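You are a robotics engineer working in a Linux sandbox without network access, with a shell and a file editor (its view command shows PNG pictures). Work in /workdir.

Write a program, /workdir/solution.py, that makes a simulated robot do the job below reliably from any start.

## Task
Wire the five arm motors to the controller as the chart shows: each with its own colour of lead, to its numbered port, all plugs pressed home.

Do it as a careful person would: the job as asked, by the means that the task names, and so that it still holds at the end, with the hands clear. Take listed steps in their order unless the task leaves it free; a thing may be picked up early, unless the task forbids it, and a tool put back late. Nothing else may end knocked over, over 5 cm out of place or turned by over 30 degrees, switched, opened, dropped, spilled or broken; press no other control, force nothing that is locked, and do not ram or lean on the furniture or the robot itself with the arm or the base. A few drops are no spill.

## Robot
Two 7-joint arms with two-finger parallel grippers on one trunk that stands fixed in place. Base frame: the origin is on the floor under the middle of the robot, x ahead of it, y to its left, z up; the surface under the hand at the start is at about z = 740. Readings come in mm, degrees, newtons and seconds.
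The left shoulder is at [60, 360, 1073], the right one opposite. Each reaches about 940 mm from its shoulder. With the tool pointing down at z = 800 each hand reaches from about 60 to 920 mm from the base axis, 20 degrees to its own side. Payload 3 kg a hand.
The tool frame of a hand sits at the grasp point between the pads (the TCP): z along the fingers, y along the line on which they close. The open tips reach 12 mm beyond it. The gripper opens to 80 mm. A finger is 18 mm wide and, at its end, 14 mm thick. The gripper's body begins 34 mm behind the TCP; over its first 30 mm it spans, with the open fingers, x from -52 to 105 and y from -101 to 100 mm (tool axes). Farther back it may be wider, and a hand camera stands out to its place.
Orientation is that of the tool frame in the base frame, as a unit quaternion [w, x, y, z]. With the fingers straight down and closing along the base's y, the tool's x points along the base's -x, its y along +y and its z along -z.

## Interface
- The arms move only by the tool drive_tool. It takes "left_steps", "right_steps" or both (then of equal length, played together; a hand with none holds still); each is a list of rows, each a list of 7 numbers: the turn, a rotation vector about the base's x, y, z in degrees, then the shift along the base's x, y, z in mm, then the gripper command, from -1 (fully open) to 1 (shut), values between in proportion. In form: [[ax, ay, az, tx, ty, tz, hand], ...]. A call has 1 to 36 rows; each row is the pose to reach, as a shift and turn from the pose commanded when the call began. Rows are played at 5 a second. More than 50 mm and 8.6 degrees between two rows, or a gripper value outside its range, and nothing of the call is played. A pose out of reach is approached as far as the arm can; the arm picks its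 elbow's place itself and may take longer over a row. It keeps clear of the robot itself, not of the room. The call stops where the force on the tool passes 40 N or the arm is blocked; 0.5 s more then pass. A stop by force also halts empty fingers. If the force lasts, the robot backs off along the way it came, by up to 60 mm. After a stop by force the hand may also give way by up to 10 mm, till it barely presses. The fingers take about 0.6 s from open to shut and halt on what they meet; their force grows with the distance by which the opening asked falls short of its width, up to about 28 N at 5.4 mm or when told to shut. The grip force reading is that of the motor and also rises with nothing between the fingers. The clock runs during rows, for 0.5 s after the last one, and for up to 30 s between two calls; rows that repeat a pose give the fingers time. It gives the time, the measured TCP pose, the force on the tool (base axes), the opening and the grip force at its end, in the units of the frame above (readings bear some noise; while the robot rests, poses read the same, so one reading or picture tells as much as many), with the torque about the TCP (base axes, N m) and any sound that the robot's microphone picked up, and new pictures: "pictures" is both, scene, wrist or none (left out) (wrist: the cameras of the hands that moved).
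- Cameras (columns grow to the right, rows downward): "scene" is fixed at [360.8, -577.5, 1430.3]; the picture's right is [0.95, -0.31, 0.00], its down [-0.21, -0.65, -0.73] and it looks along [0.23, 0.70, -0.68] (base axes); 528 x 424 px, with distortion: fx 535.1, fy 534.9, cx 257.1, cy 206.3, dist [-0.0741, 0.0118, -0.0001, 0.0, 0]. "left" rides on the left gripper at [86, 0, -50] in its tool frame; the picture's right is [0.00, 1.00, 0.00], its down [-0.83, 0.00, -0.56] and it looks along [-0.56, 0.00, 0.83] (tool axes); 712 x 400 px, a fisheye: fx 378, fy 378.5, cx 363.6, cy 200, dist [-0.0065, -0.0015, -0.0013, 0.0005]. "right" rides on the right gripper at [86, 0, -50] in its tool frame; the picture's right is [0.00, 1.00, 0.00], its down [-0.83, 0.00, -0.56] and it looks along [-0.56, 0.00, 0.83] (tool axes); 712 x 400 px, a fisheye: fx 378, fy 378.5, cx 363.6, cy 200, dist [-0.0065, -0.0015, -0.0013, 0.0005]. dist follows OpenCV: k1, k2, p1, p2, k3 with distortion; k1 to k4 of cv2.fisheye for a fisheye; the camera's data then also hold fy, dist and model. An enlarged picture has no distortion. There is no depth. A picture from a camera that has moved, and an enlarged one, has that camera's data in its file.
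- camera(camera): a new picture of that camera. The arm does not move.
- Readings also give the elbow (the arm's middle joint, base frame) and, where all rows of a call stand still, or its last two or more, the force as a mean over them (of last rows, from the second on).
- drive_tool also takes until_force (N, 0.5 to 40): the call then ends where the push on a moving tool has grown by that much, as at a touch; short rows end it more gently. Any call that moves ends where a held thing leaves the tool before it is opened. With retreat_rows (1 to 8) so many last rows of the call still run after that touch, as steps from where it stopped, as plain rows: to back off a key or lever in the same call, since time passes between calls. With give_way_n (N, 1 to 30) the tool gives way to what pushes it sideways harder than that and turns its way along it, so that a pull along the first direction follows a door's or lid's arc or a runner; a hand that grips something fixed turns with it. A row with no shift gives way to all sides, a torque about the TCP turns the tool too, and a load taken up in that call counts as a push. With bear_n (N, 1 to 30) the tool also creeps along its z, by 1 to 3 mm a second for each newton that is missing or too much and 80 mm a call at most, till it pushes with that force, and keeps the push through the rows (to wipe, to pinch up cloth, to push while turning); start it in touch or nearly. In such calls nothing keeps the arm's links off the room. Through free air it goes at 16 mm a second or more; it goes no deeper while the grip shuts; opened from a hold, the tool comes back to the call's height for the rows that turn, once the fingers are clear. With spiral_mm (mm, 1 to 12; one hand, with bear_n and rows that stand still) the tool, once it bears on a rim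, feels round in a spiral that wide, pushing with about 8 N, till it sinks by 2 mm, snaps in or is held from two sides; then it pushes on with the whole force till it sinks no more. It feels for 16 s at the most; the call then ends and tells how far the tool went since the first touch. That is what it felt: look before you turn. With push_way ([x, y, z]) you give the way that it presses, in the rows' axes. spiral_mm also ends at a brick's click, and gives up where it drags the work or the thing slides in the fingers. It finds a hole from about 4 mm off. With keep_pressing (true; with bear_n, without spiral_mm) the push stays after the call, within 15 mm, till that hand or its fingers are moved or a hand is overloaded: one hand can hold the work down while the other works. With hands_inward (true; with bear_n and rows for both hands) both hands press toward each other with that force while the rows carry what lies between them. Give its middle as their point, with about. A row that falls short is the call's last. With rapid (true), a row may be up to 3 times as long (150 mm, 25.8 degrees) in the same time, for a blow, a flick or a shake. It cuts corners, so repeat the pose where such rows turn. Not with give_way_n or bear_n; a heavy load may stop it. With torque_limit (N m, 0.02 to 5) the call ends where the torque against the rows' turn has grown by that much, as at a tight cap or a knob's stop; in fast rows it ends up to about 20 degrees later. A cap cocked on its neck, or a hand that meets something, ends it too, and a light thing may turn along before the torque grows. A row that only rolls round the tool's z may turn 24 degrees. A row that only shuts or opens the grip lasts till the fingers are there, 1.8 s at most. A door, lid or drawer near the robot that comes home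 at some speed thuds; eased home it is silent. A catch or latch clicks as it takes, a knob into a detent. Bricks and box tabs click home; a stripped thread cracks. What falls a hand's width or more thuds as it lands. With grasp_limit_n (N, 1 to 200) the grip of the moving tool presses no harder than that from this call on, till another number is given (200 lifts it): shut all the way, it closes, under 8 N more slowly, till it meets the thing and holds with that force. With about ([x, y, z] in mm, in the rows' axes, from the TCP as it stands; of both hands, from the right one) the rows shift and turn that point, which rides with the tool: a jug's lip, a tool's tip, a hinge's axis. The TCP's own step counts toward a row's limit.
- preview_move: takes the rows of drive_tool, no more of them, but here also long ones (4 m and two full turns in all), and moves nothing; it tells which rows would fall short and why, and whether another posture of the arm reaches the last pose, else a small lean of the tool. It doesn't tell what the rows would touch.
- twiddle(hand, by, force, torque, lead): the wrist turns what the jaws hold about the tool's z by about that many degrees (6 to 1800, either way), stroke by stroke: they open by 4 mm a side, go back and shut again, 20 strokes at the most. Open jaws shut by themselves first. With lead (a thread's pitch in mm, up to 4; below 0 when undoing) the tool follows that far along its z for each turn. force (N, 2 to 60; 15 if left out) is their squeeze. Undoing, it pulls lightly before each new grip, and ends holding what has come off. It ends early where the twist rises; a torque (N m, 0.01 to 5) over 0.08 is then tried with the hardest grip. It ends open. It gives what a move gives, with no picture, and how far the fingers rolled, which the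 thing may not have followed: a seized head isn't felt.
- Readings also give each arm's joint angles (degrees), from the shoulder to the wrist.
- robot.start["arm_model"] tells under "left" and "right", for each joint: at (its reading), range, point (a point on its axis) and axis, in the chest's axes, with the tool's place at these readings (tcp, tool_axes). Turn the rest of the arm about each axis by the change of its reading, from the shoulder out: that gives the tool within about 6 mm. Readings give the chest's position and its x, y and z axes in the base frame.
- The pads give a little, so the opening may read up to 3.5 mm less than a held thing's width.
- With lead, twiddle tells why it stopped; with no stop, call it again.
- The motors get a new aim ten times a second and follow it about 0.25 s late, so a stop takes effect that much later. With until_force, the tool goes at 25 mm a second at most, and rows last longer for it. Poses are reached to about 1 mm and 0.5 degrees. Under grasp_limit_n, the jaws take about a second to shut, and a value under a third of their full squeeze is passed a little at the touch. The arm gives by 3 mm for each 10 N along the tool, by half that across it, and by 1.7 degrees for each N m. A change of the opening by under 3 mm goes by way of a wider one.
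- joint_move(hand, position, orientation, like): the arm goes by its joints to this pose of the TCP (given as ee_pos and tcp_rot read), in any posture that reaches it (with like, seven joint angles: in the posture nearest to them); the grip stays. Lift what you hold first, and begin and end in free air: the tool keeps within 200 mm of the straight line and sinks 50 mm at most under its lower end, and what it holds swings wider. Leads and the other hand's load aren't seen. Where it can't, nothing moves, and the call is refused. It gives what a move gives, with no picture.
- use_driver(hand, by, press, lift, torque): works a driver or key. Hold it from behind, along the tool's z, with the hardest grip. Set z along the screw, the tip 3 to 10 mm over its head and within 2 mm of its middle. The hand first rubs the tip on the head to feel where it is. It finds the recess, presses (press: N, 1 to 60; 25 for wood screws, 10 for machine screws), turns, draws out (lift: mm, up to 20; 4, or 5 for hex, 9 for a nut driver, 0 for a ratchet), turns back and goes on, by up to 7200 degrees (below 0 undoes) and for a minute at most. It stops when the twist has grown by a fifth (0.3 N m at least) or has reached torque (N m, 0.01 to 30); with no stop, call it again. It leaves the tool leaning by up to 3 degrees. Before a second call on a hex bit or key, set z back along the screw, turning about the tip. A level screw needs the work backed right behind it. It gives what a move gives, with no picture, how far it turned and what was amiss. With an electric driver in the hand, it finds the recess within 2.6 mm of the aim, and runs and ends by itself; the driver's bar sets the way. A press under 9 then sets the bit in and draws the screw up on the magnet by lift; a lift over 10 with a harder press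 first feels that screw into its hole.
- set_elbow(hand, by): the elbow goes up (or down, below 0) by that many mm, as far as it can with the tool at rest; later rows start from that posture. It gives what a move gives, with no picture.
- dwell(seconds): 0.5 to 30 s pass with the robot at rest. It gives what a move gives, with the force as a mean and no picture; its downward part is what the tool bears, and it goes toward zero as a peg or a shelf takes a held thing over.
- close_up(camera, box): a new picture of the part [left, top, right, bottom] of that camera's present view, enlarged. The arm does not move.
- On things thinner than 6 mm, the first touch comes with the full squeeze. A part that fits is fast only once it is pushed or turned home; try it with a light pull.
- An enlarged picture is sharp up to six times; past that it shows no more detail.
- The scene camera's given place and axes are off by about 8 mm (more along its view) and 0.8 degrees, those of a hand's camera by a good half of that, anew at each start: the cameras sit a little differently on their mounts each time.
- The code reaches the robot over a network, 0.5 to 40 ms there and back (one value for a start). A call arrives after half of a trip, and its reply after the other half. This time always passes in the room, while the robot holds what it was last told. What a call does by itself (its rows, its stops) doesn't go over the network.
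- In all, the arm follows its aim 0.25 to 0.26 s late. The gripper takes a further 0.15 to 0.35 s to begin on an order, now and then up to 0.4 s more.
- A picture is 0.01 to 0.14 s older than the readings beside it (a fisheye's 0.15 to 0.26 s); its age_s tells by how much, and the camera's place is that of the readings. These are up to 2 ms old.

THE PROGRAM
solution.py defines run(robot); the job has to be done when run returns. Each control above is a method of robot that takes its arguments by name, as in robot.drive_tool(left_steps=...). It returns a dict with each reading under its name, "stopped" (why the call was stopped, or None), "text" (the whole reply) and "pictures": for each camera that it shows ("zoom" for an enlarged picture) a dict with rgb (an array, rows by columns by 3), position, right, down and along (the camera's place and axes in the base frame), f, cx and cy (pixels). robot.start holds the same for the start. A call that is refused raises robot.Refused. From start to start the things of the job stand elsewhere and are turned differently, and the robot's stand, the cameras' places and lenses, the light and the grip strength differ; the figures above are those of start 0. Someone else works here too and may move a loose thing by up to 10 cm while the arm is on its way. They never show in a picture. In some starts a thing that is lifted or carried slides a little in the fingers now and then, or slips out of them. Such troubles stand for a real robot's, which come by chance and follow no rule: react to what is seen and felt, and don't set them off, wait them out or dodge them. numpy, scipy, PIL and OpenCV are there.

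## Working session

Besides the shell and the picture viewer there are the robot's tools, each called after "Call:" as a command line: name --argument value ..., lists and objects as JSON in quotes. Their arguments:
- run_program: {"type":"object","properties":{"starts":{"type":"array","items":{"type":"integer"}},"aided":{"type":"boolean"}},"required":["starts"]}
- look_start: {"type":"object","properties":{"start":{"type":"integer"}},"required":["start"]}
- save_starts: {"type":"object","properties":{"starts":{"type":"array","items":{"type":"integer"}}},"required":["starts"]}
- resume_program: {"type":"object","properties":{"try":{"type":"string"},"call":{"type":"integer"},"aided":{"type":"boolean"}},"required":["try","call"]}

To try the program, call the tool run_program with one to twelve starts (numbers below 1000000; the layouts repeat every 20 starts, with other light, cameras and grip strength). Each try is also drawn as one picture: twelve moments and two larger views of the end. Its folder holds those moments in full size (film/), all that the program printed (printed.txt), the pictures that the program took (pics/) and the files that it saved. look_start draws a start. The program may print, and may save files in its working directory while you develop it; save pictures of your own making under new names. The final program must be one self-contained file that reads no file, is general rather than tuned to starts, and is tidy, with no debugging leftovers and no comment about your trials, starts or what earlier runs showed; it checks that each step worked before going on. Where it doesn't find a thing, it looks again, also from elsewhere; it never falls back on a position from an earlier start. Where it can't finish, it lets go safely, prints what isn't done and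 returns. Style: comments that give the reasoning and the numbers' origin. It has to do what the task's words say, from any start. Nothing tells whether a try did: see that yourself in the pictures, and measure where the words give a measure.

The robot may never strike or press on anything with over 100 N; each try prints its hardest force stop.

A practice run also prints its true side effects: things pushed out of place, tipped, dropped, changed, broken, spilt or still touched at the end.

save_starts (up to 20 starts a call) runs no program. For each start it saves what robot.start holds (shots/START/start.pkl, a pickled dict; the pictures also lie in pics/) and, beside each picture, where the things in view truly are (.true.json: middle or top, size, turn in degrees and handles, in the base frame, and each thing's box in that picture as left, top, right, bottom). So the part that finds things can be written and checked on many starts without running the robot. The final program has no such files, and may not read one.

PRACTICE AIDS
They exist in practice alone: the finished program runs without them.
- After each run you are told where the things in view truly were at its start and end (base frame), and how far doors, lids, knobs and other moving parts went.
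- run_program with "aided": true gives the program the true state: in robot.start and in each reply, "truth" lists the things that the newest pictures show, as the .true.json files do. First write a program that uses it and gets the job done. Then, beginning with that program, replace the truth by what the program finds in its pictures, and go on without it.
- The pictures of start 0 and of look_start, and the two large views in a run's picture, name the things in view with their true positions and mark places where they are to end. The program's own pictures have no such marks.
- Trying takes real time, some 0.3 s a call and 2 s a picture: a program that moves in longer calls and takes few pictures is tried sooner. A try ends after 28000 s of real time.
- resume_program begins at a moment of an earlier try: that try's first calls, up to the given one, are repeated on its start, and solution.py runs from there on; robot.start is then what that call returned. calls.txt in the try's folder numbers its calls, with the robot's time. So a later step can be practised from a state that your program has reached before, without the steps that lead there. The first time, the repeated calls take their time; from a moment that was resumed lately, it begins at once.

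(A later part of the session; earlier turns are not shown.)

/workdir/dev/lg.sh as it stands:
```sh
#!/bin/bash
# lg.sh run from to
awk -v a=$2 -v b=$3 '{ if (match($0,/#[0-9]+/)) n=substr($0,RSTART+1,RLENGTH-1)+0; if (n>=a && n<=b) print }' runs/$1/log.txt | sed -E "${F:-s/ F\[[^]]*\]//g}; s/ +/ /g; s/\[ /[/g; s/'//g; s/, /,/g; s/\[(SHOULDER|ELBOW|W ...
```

```bash
cd /workdir && sed -n 1,270p src/d_job.py
```

```text
# --------------------------------------------------------------------------------------- job

def grip(pitch, behind):
    """The tool in a plug's frame, for fingers at that pitch while the plug points down."""
    return Pose([0, 0, -behind], aim(0, 90).T @ aim(0, pitch))


# From the side the pads cover the body's front 8 mm, which leaves its rear half to the other
# hand. Under a slant of 33 the camera would meet the table when the plug is set.
GRIPS = {'side': grip(0, -1).back(5.5), 'rear': grip(90, 23.5), 'slant': grip(40, 20)}


def flipped(plug):
    """The same plug, for both its faces are alike."""
    return plug @ Pose([0, 0, 0], turn(180 * UP))


def facing(plug, R):
    return plug if plug.R[:, 1] @ R[:, 1] > 0 else flipped(plug)


def hover(tool):
    """Where a hand takes its last look before it goes down to a pose."""
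    return tool.back(40) + 50 * UP


def is_square(width):
    """A body that is square between the pads reads 16.1 to 16.8, one held by its corners 20."""
    return 15.3 < width < 17.5


class Job:
    def __init__(self, robot):
        self.arms = Arms(robot)
        self.troubles = (Trouble, robot.Refused)
        self.board = self.chart = None
        self.motor = self.colour = self.port = None  # the present lead
        self.seated = set()
        self.kind = dict.fromkeys(HANDS)  # of each hand's grip: None, 'any' or a name in GRIPS
        self.held = {}  # hand: its plug's pose in the tool's frame
        self.setbacks = 0  # with the present lead; each new attempt differs by it
        self.tried = []  # places where the fingers came down for the present lead

    # ---- the scene

    def pair(self, place, angle, pitch):
        """Mirrored poses for both hands in the board's frame; the numbers are the left hand's."""
        return {hand: self.board @ Pose(np.multiply(place, [1, SIDE[hand], 1]), aim(angle * SIDE[hand], pitch))
                for hand in HANDS}

    def survey(self, attempt):
        """Find the board exactly, with it the cameras' seats, and return the chart's rows."""
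        arms = self.arms
        if attempt:
            arms.go({hand: Pose([500 + 40 * attempt, 200 * SIDE[hand], 1100], aim(0, 90)) for hand in HANDS})
        self.board = find_board([arms.look(hand) for hand in HANDS])
        pictures, chart_pictures = [], []
        for place, angle, pitch in (([20, 135, 150], 0, 90), ([-90, 140, 223], 0, 55), ([55, 100, 160], -90, 90)):
            arms.go(self.pair(np.add(place, np.multiply(attempt, [-10, 8, 10])), angle, pitch))
            for hand in HANDS:
                pictures.append((hand, arms.zoom(hand, self.board([55, 50 * SIDE[hand], 0]), 150).picture))
                if pitch < 90:
                    chart_pictures.append((hand, arms.look(hand).picture))
        self.board, arms.seats = calibrate(self.board, pictures)
        views = [View(picture, arms.seats[hand]) for hand, picture in chart_pictures]
        self.chart = find_chart(views, self.board)
        return read_chart(views, self.chart)

    def socket(self, name):
        """The pose of a plug that is home in that socket."""
        return self.board @ Pose(SOCKETS[name], aim(0, 90))

    def solid(self, points):
        """How deep points lie in the board, seated plugs, the chart's stand or a side wall."""
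        local = self.board.inverse()(points)
        boxes = [MOTOR_ROW, CONTROLLER] + [(SOCKETS[name] - [8, 10, 0], SOCKETS[name] + [8, 10, 45])
                                           for name in self.seated]
        return np.max([depth_in(local, *box) for box in boxes]
                      + [chart_depth(points, self.chart), abs(local[..., 1]) - 480], 0)

    def parked(self, hand, look=0):
        """High up, looking down beside the board, on it, in front of it or farther out."""
        return self.pair(([50, 300, 290], [70, 170, 290], [-130, 200, 270], [0, 390, 290])[look], -90, 90)[hand]

    def station(self, height):
        """Where leads change hands: over free table in front of the board."""
        return np.array([min(self.board.p[0] - 130, 480), 0, height])

    def port_hands(self):
        """The hands that reach the present port while the other one reaches the motor."""
        def spare(hand, other):
            motor = self.socket(self.motor)
            # By the arm model, a wrist cannot bend up to the slant within 255 of its shoulder's y.
            return min(reach_left(hand, self.socket(self.port) @ GRIPS['rear']),
                       reach_left(other, motor @ GRIPS['slant']), 360 - SIDE[other] * motor.p[1] - 255)

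        enough = min(15, max(spare(*pair) for pair in OTHER.items()))
        return [hand for hand in HANDS if spare(hand, OTHER[hand]) >= enough]

    # ---- grips

    def close(self, hand, kind, plug):
        """Grip a plug; to lift it, any hold on its body will do."""
        width = self.arms.jaws(hand, 0)
        if not (10 < width < 30 if kind == 'any' else is_square(width)):
            raise Trouble(f'the jaws came to {width} mm')
        self.kind[hand] = kind
        # The pads centre the plug and turn it parallel to themselves.
        seen = self.arms.pose(hand).inverse() @ plug
        nose = unit(seen.R[:, 2] * [1, 0, 1])
        self.held[hand] = Pose(seen.p * [1, 0, 1], np.column_stack([np.cross([0, 1, 0], nose), [0, 1, 0], nose]))

    def release(self, hand, opening):
        self.kind[hand] = None
        self.arms.jaws(hand, opening)

    def plug(self, hand):
        return self.arms.pose(hand) @ self.held[hand]

    def check_hold(self, hand):
        """Measure the plug in the hand; a grip that is no longer fit for its use counts as 'any'."""
        tool, kind = self.arms.pose(hand), self.kind[hand]
        view = self.arms.zoom(hand, self.plug(hand)(MIDDLE), 30)
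        score, plug = held_plug(view, self.colour, tool, self.held[hand])
        # The cable partly hides a plug held from behind, so that its distance comes out 2 to 5
        # wrong. The measure that the other hand took stands unless the plug has plainly moved.
        ends = [[0, 0, -BODY], [0, 0, 0]]
        moved = np.linalg.norm(view.project(plug(ends)) - view.project(self.plug(hand)(ends)), axis=-1).max()
        if (score > 0.5 and moved > 2.5 * view.scale(plug.p)) if kind == 'rear' else score > 0.35:
            self.held[hand] = tool.inverse() @ plug
        actual = self.held[hand].inverse()
        tilt = rotvec(actual.R @ GRIPS[kind].R.T)[1]
        tips = actual(hand_points(17)[0])[:, 2].max()
        # The fingers must leave room for the other hand's or clear the socket, the camera the table.
        if not {'side': score > 0.35 and abs(tilt) < 25 and -6 < actual.p[2] < 7,
                'rear': tips < -1.5 and abs(tilt) < 18,
                'slant': score > 0.35 and tips < -1.5 and -7 < tilt < 20}[kind]:
            self.kind[hand] = 'any'
            raise Trouble(f'the {kind} grip is not true')

    # ---- from the table

    def plugs_seen(self, view, around, radius):
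        """[(score, pose)] of the present colour's plugs on the table, or dropped on the board."""
        span = np.arange(-radius, radius)
        surface = grid(around[0] + span, around[1] + span, [self.board.p[2] - BOARD_HEIGHT + 6])[:, :, 0]
        if self.setbacks:
            local = self.board.inverse()(surface)
            surface[np.maximum(depth_in(local, *MOTOR_ROW), depth_in(local, *CONTROLLER)) > 0, 2] += BOARD_HEIGHT
        sight = np.linspace(surface[::5, ::5], view.position, 40)
        hidden = cv2.resize(self.solid(sight).max(0), surface.shape[:2]) > 2
        surface[hidden | (view.project(surface)[..., 1] > 310)] = np.nan  # below that row are the fingers
        return lying_plugs(view, self.colour, surface)

    def times_tried(self, place):
        return sum(np.linalg.norm((place - other)[:2]) < 15 for other in self.tried)

    def plan_pick(self, hands, sightings):
        """The best (hand, landing pose, gripping pose, plug) for taking a plug from above.

        Where a neighbour leaves no room for a finger, the fingers land ahead of the nose and
        slide back along the plug, which pushes the neighbour off.
        """
        plugs = []
        for score, plug in sorted(sightings, key=lambda sighting: -sighting[0]):
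            if all(np.linalg.norm(plug(MIDDLE) - other(MIDDLE)) > 12 for _, other in plugs):
                plugs.append((score, plug))
        fingers, bulk = hand_points(32)
        port_hands, plans = self.port_hands(), []
        ways = [(skew, 0) for skew in (0, 15, -15, 30, -30, 40, -40)] + [(0, 36)]
        for hand, (score, plug), flip, (skew, slide), pitch in itertools.product(
                hands, plugs, (0, 180), ways, (90, 80, 70, 62, 105, 120)):
            R = aim(azimuth(plug.R[:, 2]) + flip + skew, pitch)
            tool = Pose(plug(MIDDLE) - 6 * R[:, 2], R)
            tool += (plug(MIDDLE)[2] - 3 - tool(fingers)[:, 2].min()) * UP  # tips 3 over what it lies on
            landing = tool + slide * heading(azimuth(plug.R[:, 2]))
            room = -max(self.solid(pose(np.r_[fingers, bulk])).max() for pose in (landing, tool))
            reach = min(reach_left(hand, pose) for pose in (tool, landing, hover(landing)))
            beside = min([-depth_in(other.inverse()(landing(fingers)), [-7, -9, -32], [7, 9, NOSE]).max()
                          for _, other in plugs if other is not plug] + [2])
            # A skewed plug turns into line as the jaws shut, but a square grip is surer.
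            cost = (abs(skew) / 15 + abs(pitch - 85) / 30 + abs(wrap(azimuth(R[:, 1]) - 90 - inward(hand))) / 90
                    + max(15 - room, 0) / 2 + max(25 - reach, 0) / 4 + 2 * (2 - beside) + slide / 12
                    + 10 * max(1 - score, 0) + 2 * (hand not in port_hands)
                    + np.hypot(*(tool.p - self.arms.pose(hand).p)[:2]) / 60 + 4 * self.times_tried(landing.p))
            if room > 2 and reach > 3:
                plans.append((cost, hand, landing, tool, plug))
        if not plans:
            raise Trouble('no plug of it is in sight and in reach')
        return min(plans, key=lambda plan: plan[0])[1:]

    def pick(self):
        """Lift the lead by one plug."""
        arms, sightings = self.arms, []
        arms.opening = dict.fromkeys(HANDS, 50)
        # Print and glints pass for a white plug up to a score of 1; without a better one, look on.
        for look in range(4):
            arms.go({hand: self.parked(hand, look) for hand in HANDS})
            arms.untwist()
            sightings += [sighting for hand in HANDS for sighting in
                          self.plugs_seen(arms.look(hand), self.board([30, 130 * SIDE[hand], 0]), 350)]
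            if any(score > 1 and not self.times_tried(plug(MIDDLE)) for score, plug in sightings):
                break
        hand, landing, tool, plug = self.plan_pick(HANDS, sightings)
        arms.opening[hand] = 32
        try:
            # The lead may be moved meanwhile: go down only on what a near view confirms.
            for _ in range(4):
                above = max(hover(landing).p[2] + 70, self.board.p[2] + 150)
                arms.go(*[{hand: pose + max(above - pose.p[2], 0) * UP} for pose in (arms.pose(hand), hover(landing))],
                        {hand: hover(landing), OTHER[hand]: self.parked(OTHER[hand])})
                _, landing, tool, plug = self.plan_pick([hand], self.plugs_seen(arms.look(hand), plug(MIDDLE), 130))
                shift, angle = arms.miss(hand, hover(landing))
                if shift < 25 and angle < 35:
                    break
            else:
                raise Trouble('it does not lie still')
        finally:
            self.tried.append(landing.p)
        arms.go({hand: landing.back(55)}, {hand: landing.back(30)}, step=20, rest=0)
        arms.creep(hand, landing)
        if np.any(landing.p != tool.p):
            arms.creep(hand, tool)
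        self.close(hand, 'any', facing(plug, tool.R))

    def raised(self, hand):
        """Legs that lift a lead within the arm's reach and bring it forward past the board's end."""
        tool = self.arms.pose(hand)
        if tool.p[2] > 1000:
            return []
        R = aim(azimuth(tool.R[:, 1]) - 90, 80)
        return [{hand: tool.back(50)}] + [{hand: Pose([min(tool.p[0], x), tool.p[1], 1140], R)}
                                          for x in (600, self.station(0)[0] + 30)]

    def trail(self, hand, R):
        """Where the lead's free end hangs, from a hand with these axes.

        The cable is stiff, so its end hangs aside, the way it leaves the hand. A plug held from
        behind sends it out past the palm, on the camera's side.
        """
        if self.held[hand].R[2, 2] > 0.85:
            return 35 * unit(R[:, 0] * [1, 1, 0]) - 208 * UP
        rear = -R @ self.held[hand].R[:, 2]
        return 62 * unit(rear * [1, 1, 0]) - (253 - 35 * rear[2]) * UP

    def put_down(self, hand):
        """Lay the lead out in front of the board."""
        R = aim(inward(hand), 80)
        # Dragged farther than it is lowered, the cable cannot curl up. Dragged away from the
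        # side where it leaves, it cannot wind round a finger.
        way = np.sign(self.trail(hand, R)[1]) * heading(90)
        low = Pose(self.station(780) - 130 * way, R)
        self.arms.go(*self.raised(hand), {hand: Pose(self.station(1040) + 170 * way, R)}, {hand: low}, step=30)
        self.release(hand, 50)
        self.arms.go({hand: low + 40 * (UP - way)}, {hand: low + 200 * UP})

    # ---- from hand to hand

    def take(self, hand, kind):
        """Grip the plug that hangs from the other hand."""
        arms, holder = self.arms, OTHER[hand]
        # The forearm of a slanting hand rises toward the holder, unless the lead hangs high.
        place, bearing = ((self.station(990), inward(hand)) if kind == 'side' else
                          ([440, 90 * SIDE[holder], 1190], -76 * SIDE[hand]))
        spot = Pose(place, aim(bearing, 90))
        # A cable keeps some of a sharp bend, so the holder leans the way that lowers the plug's rear.
        R = aim(inward(holder) + (0, 25, -25)[self.setbacks % 3], 100 if self.held[holder].R[0, 2] > 0.7 else 70)
        arms.opening[hand] = 54
```

```bash
cd /workdir && sed -n 270,520p src/d_job.py; cat dev/hooks.py
```

```text
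        arms.opening[hand] = 54
        arms.go(*self.raised(holder), {holder: Pose(spot.p - self.trail(holder, R), R),
                                       hand: (spot @ grip(20, 10)).back(140)}, rest=8, gentle=True)
        arms.untwist()

        def tool_for(plug):
            # A hand that points up has its wrist at the table. A steep one would push the cable
            # away, and its forearm would meet the holder.
            square = elevation(plug.R[:, 0])  # the pitch of a hand that meets the plug squarely
            if kind == 'side':
                return plug @ grip(np.clip(np.clip(square, -10, 25) - square, -15, 20), -1).back(5.5)
            return plug @ grip(np.clip(max(min(38 - square, 43), -10 - square), 38, 57), 20)

        def twist(plug):
            return wrap(bearing - azimuth(tool_for(plug).R[:, 2]))

        def carry(plug):
            """The holder's motion that brings the plug to the spot and faces it to the taker."""
            return Pose(spot.p, turn(twist(plug) * UP)) @ Pose(-plug.p)

        def awkward(plug):
            pitch = -elevation(tool_for(plug).R[:, 2])
            return (max(15 - reach_left(holder, carry(plug) @ arms.pose(holder)), 0) + abs(twist(plug)) / 60
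                    + 4 * max(-12 - pitch, 0, pitch - (30 if kind == 'side' else 44)))

        # After each move the hanging end swings or creeps for 4 to 8 s, so two looks have to agree.
        plug, near = spot, False
        for _ in range(12):
            last, guess = plug, plug if near else spot
            score, plug = hanging_plug(arms.zoom(hand, guess(MIDDLE), 55 if near else 100), self.colour, guess)
            if score < 0.5 or elevation(plug.R[:, 2]) > -12:
                raise Trouble('no plug is seen hanging')
            shift = np.linalg.norm(plug(MIDDLE) - last(MIDDLE))
            if shift > 12 and not near:
                continue
            plug = min(plug, flipped(plug), key=awkward)
            if awkward(plug) > 22:
                raise Trouble('the plug hangs too crooked')
            # The taker itself follows a twist of up to 17.
            if abs(twist(plug)) > 17 or np.linalg.norm(plug.p - spot.p) > 50:
                lift, plug = carry(plug) @ arms.pose(holder), carry(plug) @ plug
                # A cable at rest may not pass on a mere turn, but it follows a light tug.
                arms.go({holder: lift + 15 * UP, hand: tool_for(plug).back(65)}, {holder: lift},
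                        step=25, rest=8, gentle=True)
            elif near and shift < 3:
                break
            else:
                arms.go({hand: tool_for(plug).back(50)}, step=25)
            near = True
        else:
            raise Trouble('the hanging plug does not come square and to rest')
        tool = tool_for(plug)
        arms.go({hand: tool.back(30)}, {hand: tool}, step=12, rest=0)
        arms.settle(hand, tool, 1.5)
        self.close(hand, kind, plug)

    def hand_over(self, hand):
        """Let the first plug go, and grip from behind the one that the other hand has taken."""
        arms, giver = self.arms, OTHER[hand]
        if hand not in self.port_hands():
            # The hands swap their parts. Side by side, they bend the cable least.
            arms.go({giver: Pose(self.station(1100) + [0, 50 * SIDE[giver], 0], aim(inward(giver), 90)),
                     hand: Pose(self.station(1120) + [0, 110 * SIDE[hand], 0], aim(inward(hand), 55))}, step=30)
            self.kind[giver] = 'any'
            self.release(hand, 40)
            return arms.untwist()
        offer = Pose(self.station(1040), aim(inward(giver), 35))
        # Here the cable is slack, and the plug that is let go swings down clear of the giver.
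        arms.go({giver: offer, hand: Pose(offer.p + [0, 110 * SIDE[hand], 140], aim(inward(hand), 70))}, step=30)
        self.release(hand, 40)
        self.check_hold(giver)
        plug = facing(self.plug(giver), arms.pose(hand).R)
        tool = plug @ GRIPS['rear']
        arms.go({hand: tool.back(70)}, {hand: tool.back(15)}, step=25, rest=0)
        arms.creep(hand, tool)
        self.close(hand, 'rear', plug)
        self.release(giver, 44)
        arms.go({giver: offer.back(30)}, {giver: offer.back(60), hand: tool.back(80)}, rest=0)
        arms.untwist()

    # ---- into the sockets

    def insert(self, hand, name):
        """Press the plug in until it snaps; where it lands on the rim, feel for the opening."""
        arms = self.arms
        for spiral in (5, 9):
            self.check_hold(hand)
            tool = self.socket(name) @ self.held[hand].inverse()
            arms.go({hand: tool + (NOSE + 10) * UP}, {hand: tool + (NOSE + 4) * UP}, step=10, rest=0)
            arms.settle(hand, tool + (NOSE + 4) * UP, 0.7)
            # The catch takes over 10 N, for which the arm gives by 3 mm and more.
            arms.sounds.clear()
            arms.go({hand: tool + -7 * UP}, step=2, rest=1, until_force=17)
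            if not arms.sounds:
                arms.drive({hand: np.zeros((2, 6))}, bear_n=18, spiral_mm=spiral, push_way=[0, 0, -1])
            if arms.sounds[-1:] == ['snap']:
                # Take the load off (5 N for each mm), so that the fingers do not jump as they open.
                arms.go({hand: arms.pose(hand) + 0.2 * arms.force(hand)[2] * UP}, rest=0)
                self.seated.add(name)
                return self.release(hand, 30)
            arms.go({hand: arms.pose(hand) + 18 * UP}, step=10)
        self.kind[hand] = 'any'
        raise Trouble(f'the plug did not snap into {name}')

    def set_port(self, hand):
        """Bring both plugs down together, 160 to 190 apart, so that the cable stays slack."""
        other = OTHER[hand]
        self.check_hold(other)
        self.check_hold(hand)
        tool = (self.socket(self.port) + (NOSE + 14) * UP) @ self.held[hand].inverse()
        # The motor hand waits in front of the motors, turned so that the hands stay 35 apart.
        R, side = aim(-65 * SIDE[other], 35), SIDE[other]
        self.arms.go({hand: tool + [-50, 0, 245], other: Pose(tool.p + [-190, 60 * side, 135], R)},
                     {hand: tool + 95 * UP, other: Pose(tool.p + [-160, 60 * side, 55], R)},
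                     {hand: tool, other: Pose(tool.p + [-155, 65 * side, 33], R)}, step=35)
        self.insert(hand, self.port)

    def set_motor(self, hand):
        """Clear the port hand away and swing to the front; kept steep, the wrist has range for it."""
        arms, other = self.arms, OTHER[hand]
        over = (self.socket(self.motor) + (NOSE + 22) * UP) @ self.held[hand].inverse()
        steep = Pose(arms.pose(hand).p + [-5, -30 * SIDE[hand], 17], aim(-40 * SIDE[hand], 72))
        arms.go({other: arms.pose(other) + [-20, 0, 150]}, {other: self.parked(other), hand: steep},
                {hand: Pose(over.p + [-30, 0, 25], aim(0, 65))}, {hand: over})
        self.insert(hand, self.motor)
        away = arms.pose(hand).back(60)
        arms.go({hand: away}, {hand: Pose(away.p + 130 * UP, aim(0, 75))})

    def unplug(self, name):
        """A lead with one loose end is taken up again by the end whose place is known."""
        arms, tool = self.arms, self.socket(name) @ GRIPS['rear']
        port_hands = self.port_hands()
        hand = max(HANDS, key=lambda hand: min(reach_left(hand, tool), 15) + (hand in port_hands))
        arms.opening[hand] = 34
        arms.go({hand: tool + [-40, 0, 200], OTHER[hand]: self.parked(OTHER[hand])},
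                {hand: tool.back(70)}, {hand: tool.back(20)}, step=30)
        arms.creep(hand, tool)
        self.seated.remove(name)
        self.close(hand, 'rear', self.socket(name))
        arms.go({hand: tool.back(25)}, step=3)

    # ---- the order of things

    def step(self):
        """Do the next thing for the present lead, going by what the hands hold."""
        holder = {kind: hand for hand, kind in self.kind.items() if kind}
        ends = self.seated & {self.motor, self.port}
        if ends and 'slant' in holder:
            self.set_motor(holder['slant'])
        elif ends:
            self.unplug(ends.pop())
        elif 'slant' in holder:
            self.set_port(holder['rear'])
        elif 'side' in holder:
            self.hand_over(OTHER[holder['side']])
        elif holder.get('rear') in self.port_hands():
            self.take(OTHER[holder['rear']], 'slant')
        elif holder:
            self.take(OTHER[holder.popitem()[1]], 'side')
        else:
            self.pick()

    def regroup(self, afresh):
        """After a trouble: keep one grip at most (afresh: none), and park the empty hands."""
        arms = self.arms
        holders = sorted((hand for hand in HANDS if self.kind[hand] and arms.width(hand) > 1.2),
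                         key=lambda hand: arms.pose(hand).R[2, 2])  # the steeper hand is kept
        if self.seated & {self.motor, self.port}:
            holders = []
        if len(holders) == 2 and arms.pose(holders[0]).p[2] < 950:
            arms.go({hand: arms.pose(hand) + [-110, 0, 150] for hand in HANDS}, step=30)
        arms.untwist()
        for hand in sorted(set(HANDS) - set(holders[:1]), key=lambda hand: arms.pose(hand).p[2]):
            self.release(hand, 34)
            tool = arms.pose(hand)
            # Low down the way out leads up. High up it is level, as the other hand may be above.
            away = Pose([*tool.back(60).p[:2], max(tool.p[2], 950)], tool.R)
            arms.go({hand: tool.back(60 if tool.p[2] < 900 else 10)}, {hand: away}, {hand: self.parked(hand)}, step=30)
        for hand in holders[:1]:
            if self.kind[hand] != 'rear' or not is_square(arms.width(hand)):
                self.kind[hand] = 'any'
            if afresh:
                self.put_down(hand)

    def wire(self, row):
        """Work on one lead until both its plugs are home, or nine setbacks have come."""
        self.motor, self.colour, self.port = row
        self.setbacks, self.tried, mended = 0, [], 0
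        while not self.seated >= {self.motor, self.port} or mended < self.setbacks:
            try:
                if mended < self.setbacks:
                    self.regroup(afresh=self.setbacks % 3 == 0 or self.setbacks > 9)
                    mended = self.setbacks
                    if self.setbacks >= 9:
                        return
                else:
                    self.step()
            except self.troubles as trouble:
                print(f'{self.colour} lead: {trouble}')
                self.setbacks += 1
                if self.setbacks > 12:
                    raise

    def inspect(self, rows):
        """Strike from the seated plugs each one that neither camera sees home."""
        self.arms.opening = dict.fromkeys(HANDS, 80)
        for look in (0, 1):
            self.arms.go({hand: self.parked(hand, look) for hand in HANDS})
            rows = [(name, colour) for name, colour in rows if name in self.seated and not any(
                is_home(self.arms.zoom(hand, self.socket(name)(MIDDLE), 45), colour, self.socket(name))
                for hand in HANDS[::1 if SOCKETS[name][1] > 0 else -1])]
            if not rows:
                break
        self.seated -= {name for name, _ in rows}


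def run(robot):
    job = Job(robot)
    for attempt in range(4):
        try:
            rows = job.survey(attempt)
            break
        except job.troubles as trouble:
            print(f'Looking again: {trouble}')
    else:
        print('Not done: no motor is wired, for the board or the chart could not be made out.')
        return
    # Long runs come first: they lie flat, while the slack of short ones stands in the way.
    rows.sort(key=lambda row: -np.linalg.norm(SOCKETS[row[0]] - SOCKETS[row[2]]))
    try:
        for _ in range(3):
            for row in rows:
                job.wire(row)
            job.inspect([(name, colour) for motor, colour, port in rows for name in (motor, port)])
            if len(job.seated) == len(SOCKETS):
                break
    except job.troubles as trouble:
        print(f'Giving up: {trouble}')
        robot.drive_tool(**{hand + '_steps': [[0] * 6 + [0]] for hand in HANDS})
    for motor, colour, port in rows:
        done = job.seated >= {motor, port}
        print(f"{'Done' if done else 'Not done'}: {motor} by the {colour} lead to port {port}")


# =================================================================== DEV HOOKS (not in the final file)
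import pickle as _pk, base64 as _b64, time as _time, traceback as _tb
np.set_printoptions(precision=1, suppress=True, linewidth=200)
class _D: n = CALL0; truth = []; job = None; k = 0; t = 0; log = open('log.txt', 'w')
def _log(*a, show=False):
    print(*a, file=_D.log, flush=True)
    if show: print(*a)
def _descr(q): return 'None' if q is None else f"c {q([0,0,-8])} yaw {wrap(azimuth(q.R[:,1]),180):.0f} tilt {np.degrees(np.arccos(np.clip(-q.R[2, 2],-1,1))):.0f}"
class _Robot:
    def __init__(s, r): s.r = r; s.start = r.start; s.Refused = r.Refused
    def __getattr__(s, name):
        def call(**kw):
            _D.n += 1
            rep = getattr(s.r, name)(**kw)
            if rep.get('pictures') and 'truth' in rep: _D.truth = rep['truth']
            if 'time_s' in rep:
                _D.t = rep['time_s']
                hs = [h for h in HANDS if h + '_steps' in kw or kw.get('hand') == h]
                _log(f" #{_D.n} t{_D.t} n{len(kw.get(hs[0] + '_steps', '')) if hs else 0}", name if name != 'drive_tool' else {k: v for k, v in kw.items() if 'steps' not in k} or '', *[f"{h[0]} {rep[h + '_ee_pos']} F{rep[h + '_ft_force']} w{rep[h + '_gripper_width']} q{np.round(rep[h + '_joint angles']).astype(int)} e{rep[h + '_elbow'][1]:.0f}" for h in hs])
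                extra = [l for l in rep['text'].split('\n') if not l.startswith(('time_s', 'left', 'right', 'chest', 'truth', 'stops so far'))]
                if extra: _log(f'   NOTE #{_D.n}', extra, show=any(w not in ('heard: snap',) and 'as much as was asked' not in w and not w.startswith(('stops so far', 'hardest press')) for w in extra))
            return rep
        return call
def _keep(name, **kw):
    _D.k += 1; j = _D.job
    _pk.dump(dict(kw, truth=_D.truth, colour=j.colour, seats=j.arms.seats, board=j.board and (j.board.p, j.board.R), chart=j.chart and (j.chart.p, j.chart.R), seated=set(j.seated),
                  tools={h: (j.arms.pose(h).p, j.arms.pose(h).R) for h in HANDS}, kind=dict(j.kind)), open(f'{_D.n:03d}_{name}_{j.colour}.pkl', 'wb'))
def _hand(view): return min(HANDS, key=lambda h: np.linalg.norm(_D.job.arms.pose(h)([86, 0, -50]) - view.position))
def _true(colour, near):
    T = [t for t in _D.truth if t['name'] == colour + ' plug']
    return min(T, key=lambda t: np.linalg.norm(near - t['centre'])) if T else None
def _tt(t): return '' if t is None else f"| true {t['centre']} yaw {wrap(t['yaw'],180):.0f} tilt {t.get('tilt')}"
_hanging, _held, _lying, _calibrate, _find_socket = hanging_plug, held_plug, lying_plugs, calibrate, find_socket
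def hanging_plug(view, colour, guess, spread=1):
    if spread > 1: _log('  wide'); return _hanging(view, colour, guess, spread)
    sc, q = _hanging(view, colour, guess); t = _true(colour, guess.p)
    _keep('hang', picture=view.picture, hand=_hand(view), guess=(guess.p, guess.R), fit=q and (q.p, q.R), score=sc)
    _log(f'  hang #{_D.n} {sc:.2f} guess {guess([0,0,-8])}', _descr(q), _tt(t))
    if ASSIST and t and (sc < .45 or np.linalg.norm(q([0, 0, -8]) - t['centre']) > 8 or abs(wrap(azimuth(q.R[:, 1]) - t['yaw'], 180)) > 15):
        seeds = [Pose(t['centre'], turn(heading(a) * t.get('tilt', 0)) @ aim(t['yaw'] - 90, 90)).back(-8) for a in range(0, 360, 30)]
        sc, q = fit_plug(view, colour, seeds, [1, 1, 1, 5, 5, 3]); _log(f'  ASSISTED hang #{_D.n} {sc:.2f}', _descr(q), show=True); sc = 1
    return sc, q
def held_plug(view, colour, tool, last):
    sc, q = _held(view, colour, tool, last); t = _true(colour, tool.p); rel = tool.inverse() @ q
    _keep('held', picture=view.picture, hand=_hand(view), last=(last.p, last.R), fit=(q.p, q.R), score=sc)
    _log(f'  held #{_D.n} {sc:.2f} moved {rel.p - last.p} {rotvec(rel.R @ last.R.T)}', _descr(q), _tt(t))
    if ASSIST and t and (sc < .35 or np.linalg.norm(q([0, 0, -8]) - t['centre']) > 3.5):
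        _log(f'  ASSISTED held #{_D.n}', show=True); return 1, tool @ last
    return sc, q
def lying_plugs(view, colour, surface):
    t0 = _time.process_time(); F = _lying(view, colour, surface)
    _keep('lying', picture=view.picture, hand=_hand(view), surface=surface.astype(np.float32)[::10, ::10])
    _log(f'  lying #{_D.n} {_time.process_time() - t0:.1f}s', [(round(float(s), 2), *q([0, 0, -8])[:2].round().astype(int).tolist(), int(azimuth(q.R[:, 2]))) for s, q in F], '| true', [(*t['centre'], t['yaw']) for t in _D.truth if t['name'] == colour + ' plug'])
    return F
_is_home = is_home
def is_home(view, colour, home):
    out = _is_home(view, colour, home); old = _D.job.colour; _D.job.colour = colour
    _keep('home', picture=view.picture, hand=_hand(view), home=(home.p, home.R)); _D.job.colour = old
    _log(f'  home #{_D.n} {colour} {home.p} {out}', show=not out); return out
def calibrate(board, pictures):
    _keep('calib', pictures=pictures); t0 = _time.process_time(); out = _calibrate(board, pictures)
    _log('  calibrated', out and (out[0].p, round(azimuth(out[0].R[:, 0]), 2), out[1]), f'from {board.p} in {_time.process_time() - t0:.1f}s', show=True); return out
_read_chart = read_chart
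def read_chart(views, chart):
    _keep('chart', pictures=[(_hand(v), v.picture) for v in views]); out = _read_chart(views, chart)
    _log('  chart', chart.p, out and ' '.join(m[:2] + c[0] + p for m, c, p in out), show=True); return out
def _plain(x):
    if isinstance(x, Pose): return ('POSE', x.p, x.R)
    if isinstance(x, dict): return {k: (np.zeros((400, 712, 0)) if k == 'rgb' else _plain(v)) for k, v in x.items()}
    if isinstance(x, (list, tuple)): return type(x)(_plain(v) for v in x)
    return x
def _rich(x):
    if isinstance(x, tuple) and len(x) == 3 and isinstance(x[0], str) and x[0] == 'POSE': return Pose(x[1], x[2])
    if isinstance(x, dict): return {k: _rich(v) for k, v in x.items()}
    if isinstance(x, (list, tuple)): return type(x)(_rich(v) for v in x)
    return x
_step, _init, _survey, _wire, _regroup = Job.step, Job.__init__, Job.survey, Job.wire, Job.regroup
def _state(self):
    _pk.dump(_plain(dict(job={k: v for k, v in vars(self).items() if k not in ('arms', 'troubles')}, arms={k: v for k, v in vars(self.arms).items() if k != 'robot'}, rows=_D.rows)), open(f'state_{_D.n}.pkl', 'wb'))
def step(self):
    if _D.resumed and _D.resumed[0] == self.colour: self.setbacks, self.tried = _D.resumed[1:]
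    _D.resumed = None
    _state(self)
    _log(f'STEP #{_D.n} t{_D.t} {self.colour}', self.kind, list(self.seated), _time.strftime('%T'))
    if STOP and eval(STOP, dict(job=self, n=_D.n, t=_D.t)): raise KeyboardInterrupt
    return _step(self)
def regroup(self, afresh):
    _log(f'REGROUP #{_D.n} t{_D.t} {self.colour} setbacks {self.setbacks} afresh {afresh}', self.kind, list(self.seated), show=True)
    return _regroup(self, afresh)
def init(self, robot):
    _D.job = self; _D.resumed = None
    if STATE:
        S = _rich(_pk.loads(_b64.b64decode(STATE))); robot.start = dict(S['arms']['reading'], pictures={h: S['arms']['first'][h][1] for h in HANDS}); _init(self, robot)
        vars(self).update(S['job']); vars(self.arms).update(S['arms']); _D.rows = S['rows']; _D.resumed = (self.colour, 0, self.tried)
    else: _init(self, robot)
def survey(self, attempt):
    if not STATE: _D.rows = _survey(self, attempt)
    return [r for r in _D.rows if not ONLY or r[1] in ONLY]
Job.step, Job.__init__, Job.survey, Job.regroup = step, init, survey, regroup
_inspect = Job.inspect
def inspect(self, rows):
    _inspect(self, rows)
    if ONLY: raise KeyboardInterrupt
Job.inspect = inspect
_run = run
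def run(robot):
    t0 = _time.time()
    try: _run(_Robot(robot))
    except KeyboardInterrupt: _log('stopped by hook', show=True)
    except Exception: _log(_tb.format_exc()[-900:], show=True)
    _log(f'END #{_D.n} t{_D.t} real {_time.time() - t0:.0f}s cpu {_time.process_time():.0f}s', sorted(_D.job.seated), show=True)
```

```bash
cd /workdir && F='s/ q\[[^]]*\]//g' dev/lg.sh 029_start59 80 104; echo ------; F='s/ q\[[^]]*\]//g' dev/lg.sh 029_start59 145 182; echo -----;  F='s/ q\[[^]]*\]//g' dev/lg.sh 029_start59 220 243
```

```text
 #80 t172.7 n1 r [583.5,102.2,808.1] F[1.6,3.0,-0.2] w16.6 e-64
 #81 t173.8 n1 r [583.6,101.0,808.1] F[-0.4,-0.4,0.9] w29.6 e-60
 #82 t176.1 n9 r [547.3,100.4,983.4] F[0.0,0.0,0.3] w29.6 e-152
STEP #82 t176.1 green {left: None,right: None}  02:04:59
 #83 t180.3 n18 l [631.8,339.4,1079.3] F[0.6,0.0,0.6] w50.4 e368 r [630.1,-259.6,1079.4] F[0.6,0.5,-0.1] w49.8 e-310
 #84 t182.9 n0 joint_move r [630.1,-259.8,1079.3] F[0.6,-0.2,0.1] w49.8 e-344
 lying #85 0.8s [(1.0,475,128,-76),(1.05,517,142,-74)] | true [(476.0,127.0,746.0,19.0),(517.0,141.0,746.0,19.0)]
 lying #86 0.5s [] | true [(476.0,127.0,746.0,19.0),(517.0,141.0,746.0,19.0)]
 #87 t189.8 n13 l [468.2,153.6,842.9] F[0.1,-0.3,-0.7] w32.3 e337 r [630.3,-259.5,1079.4] F[-0.2,0.0,0.2] w49.8 e-344
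 lying #88 0.6s [(1.19,475,127,-73),(1.18,475,127,-72),(1.23,517,141,-71)] | true [(476.0,127.0,746.0,19.0),(517.0,141.0,746.0,19.0)]
 #89 t192.6 n7 l [469.8,147.4,785.2] F[0.2,0.0,0.1] w32.3 e355
 #90 t194.9 n10 {until_force: 7} l [472.6,134.6,762.4] F[0.1,0.0,0.2] w32.3 e349
 NOTE #90 [stopped in row 9 (left hand): the force on the tool passed its limit at 40 N (the readings are from after the stop); the commanded pose is now the measured one]
 #91 t196.2 n4 l [471.2,140.3,771.1] F[1.0,0.4,0.6] w32.3 e352
REGROUP #91 t196.2 green setbacks 1 afresh False {left: None,right: None} 
 #92 t198.0 n1 l [471.1,140.3,771.0] F[0.7,-0.6,-0.1] w34.6 e352
 #93 t202.5 n20 l [632.7,339.5,1078.9] F[-0.2,0.2,-0.3] w34.6 e368
 #94 t203.6 n1 r [630.2,-259.6,1079.4] F[-0.3,0.2,0.3] w33.6 e-344
 #95 t204.5 n2 r [630.2,-259.6,1079.4] F[-0.3,0.2,0.1] w33.6 e-344
STEP #95 t204.5 green {left: None,right: None}  02:05:40
 #96 t205.4 n2 l [632.7,339.7,1080.0] F[0.0,0.6,0.3] w50.8 e367 r [630.9,-260.6,1080.1] F[0.6,0.8,0.5] w49.7 e-345
 lying #97 0.6s [(0.97,476,130,-69),(1.06,517,142,-73)] | true [(476.0,127.0,746.0,19.0),(517.0,141.0,746.0,19.0)]
 lying #98 0.5s [] | true [(476.0,127.0,746.0,19.0),(517.0,141.0,746.0,19.0)]
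 #99 t212.0 n12 l [510.4,159.8,845.2] F[1.2,0.2,-0.8] w32.6 e360 r [630.7,-260.7,1080.3] F[-0.5,-0.2,-0.4] w49.7 e-347
 lying #100 0.6s [(1.31,517,141,-71),(1.25,476,127,-71),(1.33,517,141,-71)] | true [(476.0,127.0,746.0,19.0),(517.0,141.0,746.0,19.0)]
 #101 t214.8 n7 l [512.2,157.2,785.9] F[0.2,0.8,-0.6] w32.6 e358
 #102 t217.3 n10 {until_force: 7} l [515.1,150.1,760.5] F[0.7,-0.6,0.1] w32.5 e352
 NOTE #102 ["stopped in row 10 (left hand): the force on the tool changed by as much as was asked; the commanded pose now lies on the rows line,as far along as the tool got"]
 #103 t218.4 n1 l [514.8,149.3,760.7] F[-0.9,0.1,0.8] w16.0 e352
STEP #103 t218.4 green {left: any,right: None}  02:06:05
 #104 t225.1 n31 l [476.4,-56.2,1243.8] F[0.9,0.4,0.1] w16.4 e294 r [452.1,-131.7,1047.7] F[1.0,-0.1,-0.4] w53.6 e-351
------
 #145 t315.4 n1 r [580.9,39.7,811.4] F[-0.2,-0.2,0.5] w29.5 e-63
 #146 t317.7 n9 r [541.6,37.7,985.8] F[-0.2,0.4,-0.3] w29.5 e-142
STEP #146 t317.7 white {left: None,right: None}  02:10:15
 #147 t321.9 n18 l [632.3,339.0,1080.0] F[-0.2,-0.2,0.4] w50.7 e361 r [630.5,-259.8,1078.9] F[-0.2,-0.3,-0.2] w49.8 e-293
 #148 t324.7 n0 joint_move r [630.6,-259.5,1079.3] F[0.0,0.0,0.7] w49.8 e-342
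 lying #149 4.2s [(1.01,715,268,-97),(0.96,758,261,-98)] | true [(715.0,268.0,746.0,-8.0),(758.0,262.0,746.0,-8.0)]
 lying #150 2.0s [] | true [(715.0,268.0,746.0,-8.0),(758.0,262.0,746.0,-8.0)]
 #151 t336.2 n11 l [716.6,272.3,845.3] F[0.7,0.0,0.4] w32.2 e362 r [630.2,-260.6,1079.2] F[0.0,-0.5,-0.3] w49.8 e-344
 lying #152 1.8s [(1.16,715,268,-98),(1.17,715,268,-98),(1.13,759,261,-98)] | true [(715.0,268.0,746.0,-8.0),(758.0,262.0,746.0,-8.0)]
 #153 t340.3 n7 l [713.5,261.9,785.9] F[-0.6,0.0,-1.1] w32.2 e319
 #154 t342.4 n10 {until_force: 7} l [716.2,268.2,765.8] F[-0.5,0.3,-0.3] w32.2 e319
 NOTE #154 ["stopped in row 8 (left hand): the force on the tool changed by as much as was asked; the commanded pose now lies on the rows line,as far along as the tool got"]
REGROUP #154 t342.4 white setbacks 1 afresh False {left: None,right: None} 
 #155 t343.6 n1 l [716.3,268.1,766.0] F[0.8,-0.9,0.8] w39.0 e319
 #156 t347.6 n17 l [630.0,339.0,1080.9] F[0.0,-0.2,0.4] w33.6 e363
 #157 t348.7 n1 r [630.2,-260.5,1079.1] F[-0.1,-0.2,-0.1] w33.7 e-344
 #158 t349.6 n2 r [630.2,-260.3,1079.0] F[0.2,-0.3,-0.1] w33.7 e-344
STEP #158 t349.6 white {left: None,right: None}  02:10:56
 #159 t351.0 n2 l [631.2,339.2,1080.1] F[0.3,-0.2,0.1] w49.3 e357 r [630.4,-260.3,1080.0] F[-0.5,0.5,0.2] w49.6 e-344
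 lying #160 2.6s [(1.02,715,268,-98),(0.96,759,261,-96)] | true [(715.0,268.0,746.0,-8.0),(758.0,262.0,746.0,-8.0)]
 lying #161 4.7s [] | true [(715.0,268.0,746.0,-8.0),(758.0,262.0,746.0,-8.0)]
 #162 t363.6 n7 l [652.6,208.4,1080.8] F[-0.1,-0.9,0.1] w49.3 e337 r [650.5,-129.5,1080.3] F[-0.4,0.4,-0.4] w49.6 e-310
 lying #163 5.3s [(0.85,546,-95,178),(0.86,547,120,96),(0.87,548,190,92)] | true [(715.0,268.0,746.0,-8.0),(758.0,262.0,746.0,-8.0)]
 lying #164 5.5s [(1.02,760,259,-99)] | true [(715.0,268.0,746.0,-8.0),(758.0,262.0,746.0,-8.0)]
 #165 t381.5 n11 l [708.9,236.3,844.6] F[-0.5,-0.9,-0.2] w31.5 e334 r [631.6,-260.6,1081.1] F[0.5,0.2,0.0] w49.6 e-344
 lying #166 1.8s [(1.1,715,268,-98),(1.09,715,268,-98),(1.09,759,261,-98)] | true [(715.0,268.0,746.0,-8.0),(758.0,262.0,746.0,-8.0)]
 #167 t385.4 n6 l [710.7,236.7,784.8] F[-0.2,-1.0,-0.2] w31.5 e336
 #168 t387.7 n9 {until_force: 7} l [710.9,235.7,760.8] F[-0.4,0.7,1.1] w31.5 e331
 NOTE #168 ["stopped in row 9 (left hand): the force on the tool changed by as much as was asked; the commanded pose now lies on the rows line,as far along as the tool got"]
REGROUP #168 t387.7 white setbacks 2 afresh False {left: None,right: None} 
 #169 t389.7 n1 l [710.7,235.8,761.0] F[0.6,-1.6,2.1] w33.4 e331
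 #170 t394.4 n17 l [634.0,340.0,1080.4] F[1.3,0.4,-0.1] w33.5 e359
 #171 t395.5 n1 r [631.6,-260.9,1081.1] F[-0.6,-0.3,0.1] w33.5 e-344
 #172 t396.4 n2 r [631.6,-260.8,1081.2] F[-0.5,-0.5,-0.4] w33.5 e-344
STEP #172 t396.4 white {left: None,right: None}  02:12:10
 #173 t397.3 n2 l [632.6,340.3,1079.8] F[-0.8,0.2,0.3] w49.7 e361 r [630.7,-260.4,1080.2] F[-0.3,0.1,0.2] w49.6 e-343
 lying #174 5.8s [(1.04,715,268,-97),(1.0,758,261,-98)] | true [(715.0,268.0,746.0,-8.0),(758.0,262.0,746.0,-8.0)]
 lying #175 3.8s [(0.89,561,34,-96),(0.87,549,-28,-99)] | true [(715.0,268.0,746.0,-8.0),(758.0,262.0,746.0,-8.0)]
 #176 t413.6 n11 l [711.8,259.6,845.1] F[-0.1,1.1,0.4] w31.4 e326 r [631.0,-260.5,1080.1] F[-0.7,0.0,-0.2] w49.6 e-343
 lying #177 1.3s [(1.13,715,268,-98),(1.15,759,262,-98)] | true [(715.0,268.0,746.0,-8.0),(758.0,262.0,746.0,-8.0)]
 #178 t417.1 n7 l [714.7,263.1,785.4] F[1.2,0.2,0.2] w31.4 e328
 #179 t419.4 n9 {until_force: 7} l [715.1,270.4,756.5] F[-0.6,-0.2,0.2] w31.4 e326
 #180 t420.5 n1 l [715.2,270.4,756.5] F[-0.1,0.4,0.1] w16.4 e326
STEP #180 t420.5 white {left: any,right: None}  02:12:50
 #181 t427.6 n33 l [423.8,-55.4,1263.0] F[-0.2,1.0,-0.3] w16.4 e310 r [451.1,-131.9,1047.8] F[-0.6,-0.5,-0.7] w53.5 e-360
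 hang #182 0.73 guess [451.2 -0. 998. ] c [456. -13.9 995.7] yaw -41 tilt 6 | true [455.0,-16.0,996.0] yaw -42 tilt 6
-----
 #220 t511.5 n1 r [582.6,-83.8,810.1] F[-0.8,0.1,-0.8] w30.5 e-92
 #221 t514.8 n9 r [545.9,-82.5,986.6] F[-0.5,0.2,-0.1] w30.5 e-124
STEP #221 t514.8 red {left: None,right: None}  02:17:21
 #222 t518.9 n18 l [632.4,339.6,1080.0] F[-0.6,0.4,-0.2] w50.5 e375 r [630.1,-260.9,1079.8] F[0.6,-0.2,0.1] w49.6 e-256
 #223 t522.0 n0 joint_move r [630.1,-260.8,1079.8] F[-0.6,0.2,-0.1] w49.6 e-344
 lying #224 0.7s [(1.09,634,255,-82),(1.2,673,261,-80)] | true [(634.0,254.0,746.0,7.0),(673.0,261.0,746.0,10.0)]
 lying #225 0.3s [] | true [(634.0,254.0,746.0,7.0),(673.0,261.0,746.0,10.0)]
 #226 t530.1 n12 l [641.9,278.0,843.5] F[-0.3,0.0,0.0] w32.6 e452 r [630.3,-260.2,1079.4] F[-0.4,-0.6,-0.8] w49.6 e-340
 lying #227 0.6s [(1.2,634,254,-84),(1.19,634,254,-83),(1.21,673,260,-81)] | true [(634.0,254.0,746.0,7.0),(673.0,261.0,746.0,10.0)]
 #228 t532.9 n7 l [640.4,273.0,783.3] F[-0.2,0.6,1.0] w32.6 e458
 #229 t535.0 n9 {until_force: 7} l [637.2,263.4,767.0] F[0.3,0.4,1.8] w32.6 e456
 NOTE #229 ["stopped in row 8 (left hand): the force on the tool changed by as much as was asked; the commanded pose now lies on the rows line,as far along as the tool got"]
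REGROUP #229 t535.0 red setbacks 1 afresh False {left: None,right: None} 
 #230 t536.4 n1 l [637.2,264.5,766.9] F[0.0,-0.6,1.1] w34.4 e455
 #231 t540.1 n16 l [632.3,340.3,1079.0] F[0.3,0.4,0.6] w34.4 e372
 #232 t541.2 n1 r [630.3,-260.3,1079.5] F[-0.5,0.5,0.1] w33.6 e-340
 #233 t542.2 n2 r [630.3,-260.3,1079.5] F[-0.1,-0.2,0.3] w33.6 e-340
STEP #233 t542.2 red {left: None,right: None}  02:18:05
 #234 t543.1 n2 l [632.4,339.9,1080.0] F[-0.2,0.6,0.2] w50.3 e370 r [630.3,-260.4,1079.4] F[-0.3,-0.1,-0.1] w49.7 e-340
 lying #235 0.7s [(1.11,634,254,-82),(1.19,673,261,-82)] | true [(634.0,254.0,746.0,7.0),(673.0,261.0,746.0,7.0)]
 lying #236 0.3s [] | true [(634.0,254.0,746.0,7.0),(673.0,261.0,746.0,7.0)]
 #237 t550.3 n14 l [665.1,270.2,846.0] F[-0.1,-0.2,-0.6] w32.5 e401 r [630.8,-261.2,1080.5] F[0.1,-0.3,-1.2] w49.7 e-340
 lying #238 0.4s [(1.3,673,260,-83),(1.28,635,254,-83)] | true [(634.0,254.0,746.0,7.0),(673.0,261.0,746.0,7.0)]
 #239 t553.0 n7 l [667.9,268.1,784.6] F[-0.4,0.7,0.3] w32.5 e396
 #240 t555.3 n9 {until_force: 7} l [672.1,264.4,755.9] F[-0.7,0.5,0.0] w32.5 e393
 #241 t556.4 n1 l [672.1,264.4,755.9] F[-0.5,0.5,-0.8] w16.6 e393
STEP #241 t556.4 red {left: any,right: None}  02:18:32
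 #242 t563.5 n33 l [477.2,-55.6,1249.7] F[0.4,0.4,-0.2] w16.5 e291 r [452.1,-131.0,1047.6] F[-0.1,0.2,0.2] w53.6 e-362
 #243 t565.3 n0 joint_move l [477.6,-56.2,1250.1] F[0.3,-0.4,0.1] w16.5 e318
```

```bash
cd /workdir && cat runs/029_start59/printed.txt | cut -c1-250; ls runs/029_start59 | head -100 | tr '\n' ' '
```

```text
  calibrated (array([581.2,  39.6, 789.9]), np.float64(-0.12), {'left': array([ 2.9, -1.3,  8.1,  0.3, -0.5, -0.2]), 'right': array([-1.7,  2.9,  0.7, -0.2, -0.3, -0.2])}) from [580.  44. 790.] in 3.8s
  chart [819.  109.8 739.9] WAr2 SHy4 ELg1 WRb5 GRw3
   NOTE #72 ['the left tool went since the first touch: [-0.2, 0.4, -5.9]', 'heard: snap', 'stopped in row 2 (left hand): it sank and bears again, or is held from two sides; the commanded pose is now the measured one']
   NOTE #90 ['stopped in row 9 (left hand): the force on the tool passed its limit at 40 N (the readings are from after the stop); the commanded pose is now the measured one']
green lead: stopped in row 9 (left hand): the force on the tool passed its limit at 40 N (the readings are from after the stop); the commanded pose is now the measured one
REGROUP #91 t196.2 green setbacks 1 afresh False {'left': None, 'right': None} ['SHOULDER', '4']
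white lead: the hand touched something
REGROUP #154 t342.4 white setbacks 1 afresh False {'left': None, 'right': None} ['SHOULDER', '1', 'ELBOW', '4']
white lead: the hand touched something
REGROUP #168 t387.7 white setbacks 2 afresh False {'left': None, 'right': None} ['SHOULDER', '1', 'ELBOW', '4']
red lead: the hand touched something
REGROUP #229 t535.0 red setbacks 1 afresh False {'left': None, 'right': None} ['SHOULDER', '3', 'GRIPPER', 'ELBOW', '1', '4']
   NOTE #339 ['the left tool went since the first touch: [1.2, 0.3, -6.7]', 'heard: snap', 'stopped in row 2 (left hand): it sank and bears again, or is held from two sides; the commanded pose is now the measured one']
  home #346 green [581.2  39.6 789.9] False
  home #353 blue [581.1 -22.4 789.9] False
  home #354 blue [581.1 -22.4 789.9] False
Done: SHOULDER by the yellow lead to port 4
Done: ELBOW by the green lead to port 1
Done: GRIPPER by the white lead to port 3
Done: WAIST by the red lead to port 2
Done: WRIST by the blue lead to port 5
END #357 t783.5 real 1900s cpu 242s ['1', '2', '3', '4', '5', 'ELBOW', 'GRIPPER', 'SHOULDER', 'WAIST', 'WRIST']
013_calib_None.pkl 013_chart_None.pkl 016_lying_yellow.pkl 017_lying_yellow.pkl 019_lying_yellow.pkl 024_hang_yellow.pkl 025_hang_yellow.pkl 026_hang_yellow.pkl 028_hang_yellow.pkl 030_hang_yellow.pkl 037_hang_yellow.pkl 038_hang_yellow.pkl 039_hang_yellow.pkl 040_hang_yellow.pkl 041_hang_yellow.pkl 043_hang_yellow.pkl 045_hang_yellow.pkl 051_held_yellow.pkl 058_hang_yellow.pkl 059_hang_yellow.pkl 061_hang_yellow.pkl 063_hang_yellow.pkl 066_held_yellow.pkl 067_held_yellow.pkl 069_held_yellow.pkl 076_held_yellow.pkl 085_lying_green.pkl 086_lying_green.pkl 088_lying_green.pkl 097_lying_green.pkl 098_lying_green.pkl 100_lying_green.pkl 106_hang_green.pkl 107_hang_green.pkl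 109_hang_green.pkl 114_held_green.pkl 121_hang_green.pkl 122_hang_green.pkl 124_hang_green.pkl 126_hang_green.pkl 128_hang_green.pkl 131_held_green.pkl 132_held_green.pkl 134_held_green.pkl 140_held_green.pkl 149_lying_white.pkl 150_lying_white.pkl 152_lying_white.pkl 160_lying_white.pkl 161_lying_white.pkl 163_lying_white.pkl 164_lying_white.pkl 166_lying_white.pkl 174_lying_white.pkl 175_lying_white.pkl 177_lying_white.pkl 182_hang_white.pkl 183_hang_white.pkl 185_hang_white.pkl 187_hang_white.pkl 192_held_white.pkl 199_hang_white.pkl 200_hang_white.pkl 202_hang_white.pkl 204_hang_white.pkl 207_held_white.pkl 208_held_white.pkl 210_held_white.pkl 216_held_white.pkl 224_lying_red.pkl 225_lying_red.pkl 227_lying_red.pkl 235_lying_red.pkl 236_lying_red.pkl 238_lying_red.pkl 244_hang_red.pkl 246_hang_red.pkl 248_hang_red.pkl 253_held_red.pkl 260_hang_red.pkl 261_hang_red.pkl 263_hang_red.pkl 265_hang_red.pkl 268_held_red.pkl 269_held_red.pkl 271_held_red.pkl 282_held_red.pkl 290_lying_blue.pkl 291_lying_blue.pkl 293_lying_blue.pkl 298_hang_blue.pkl 299_hang_blue.pkl 301_hang_blue.pkl 303_hang_blue.pkl 305_hang_blue.pkl 310_held_blue.pkl 317_hang_blue.pkl 318_hang_blue.pkl 320_hang_blue.pkl 322_hang_blue.pkl 
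```

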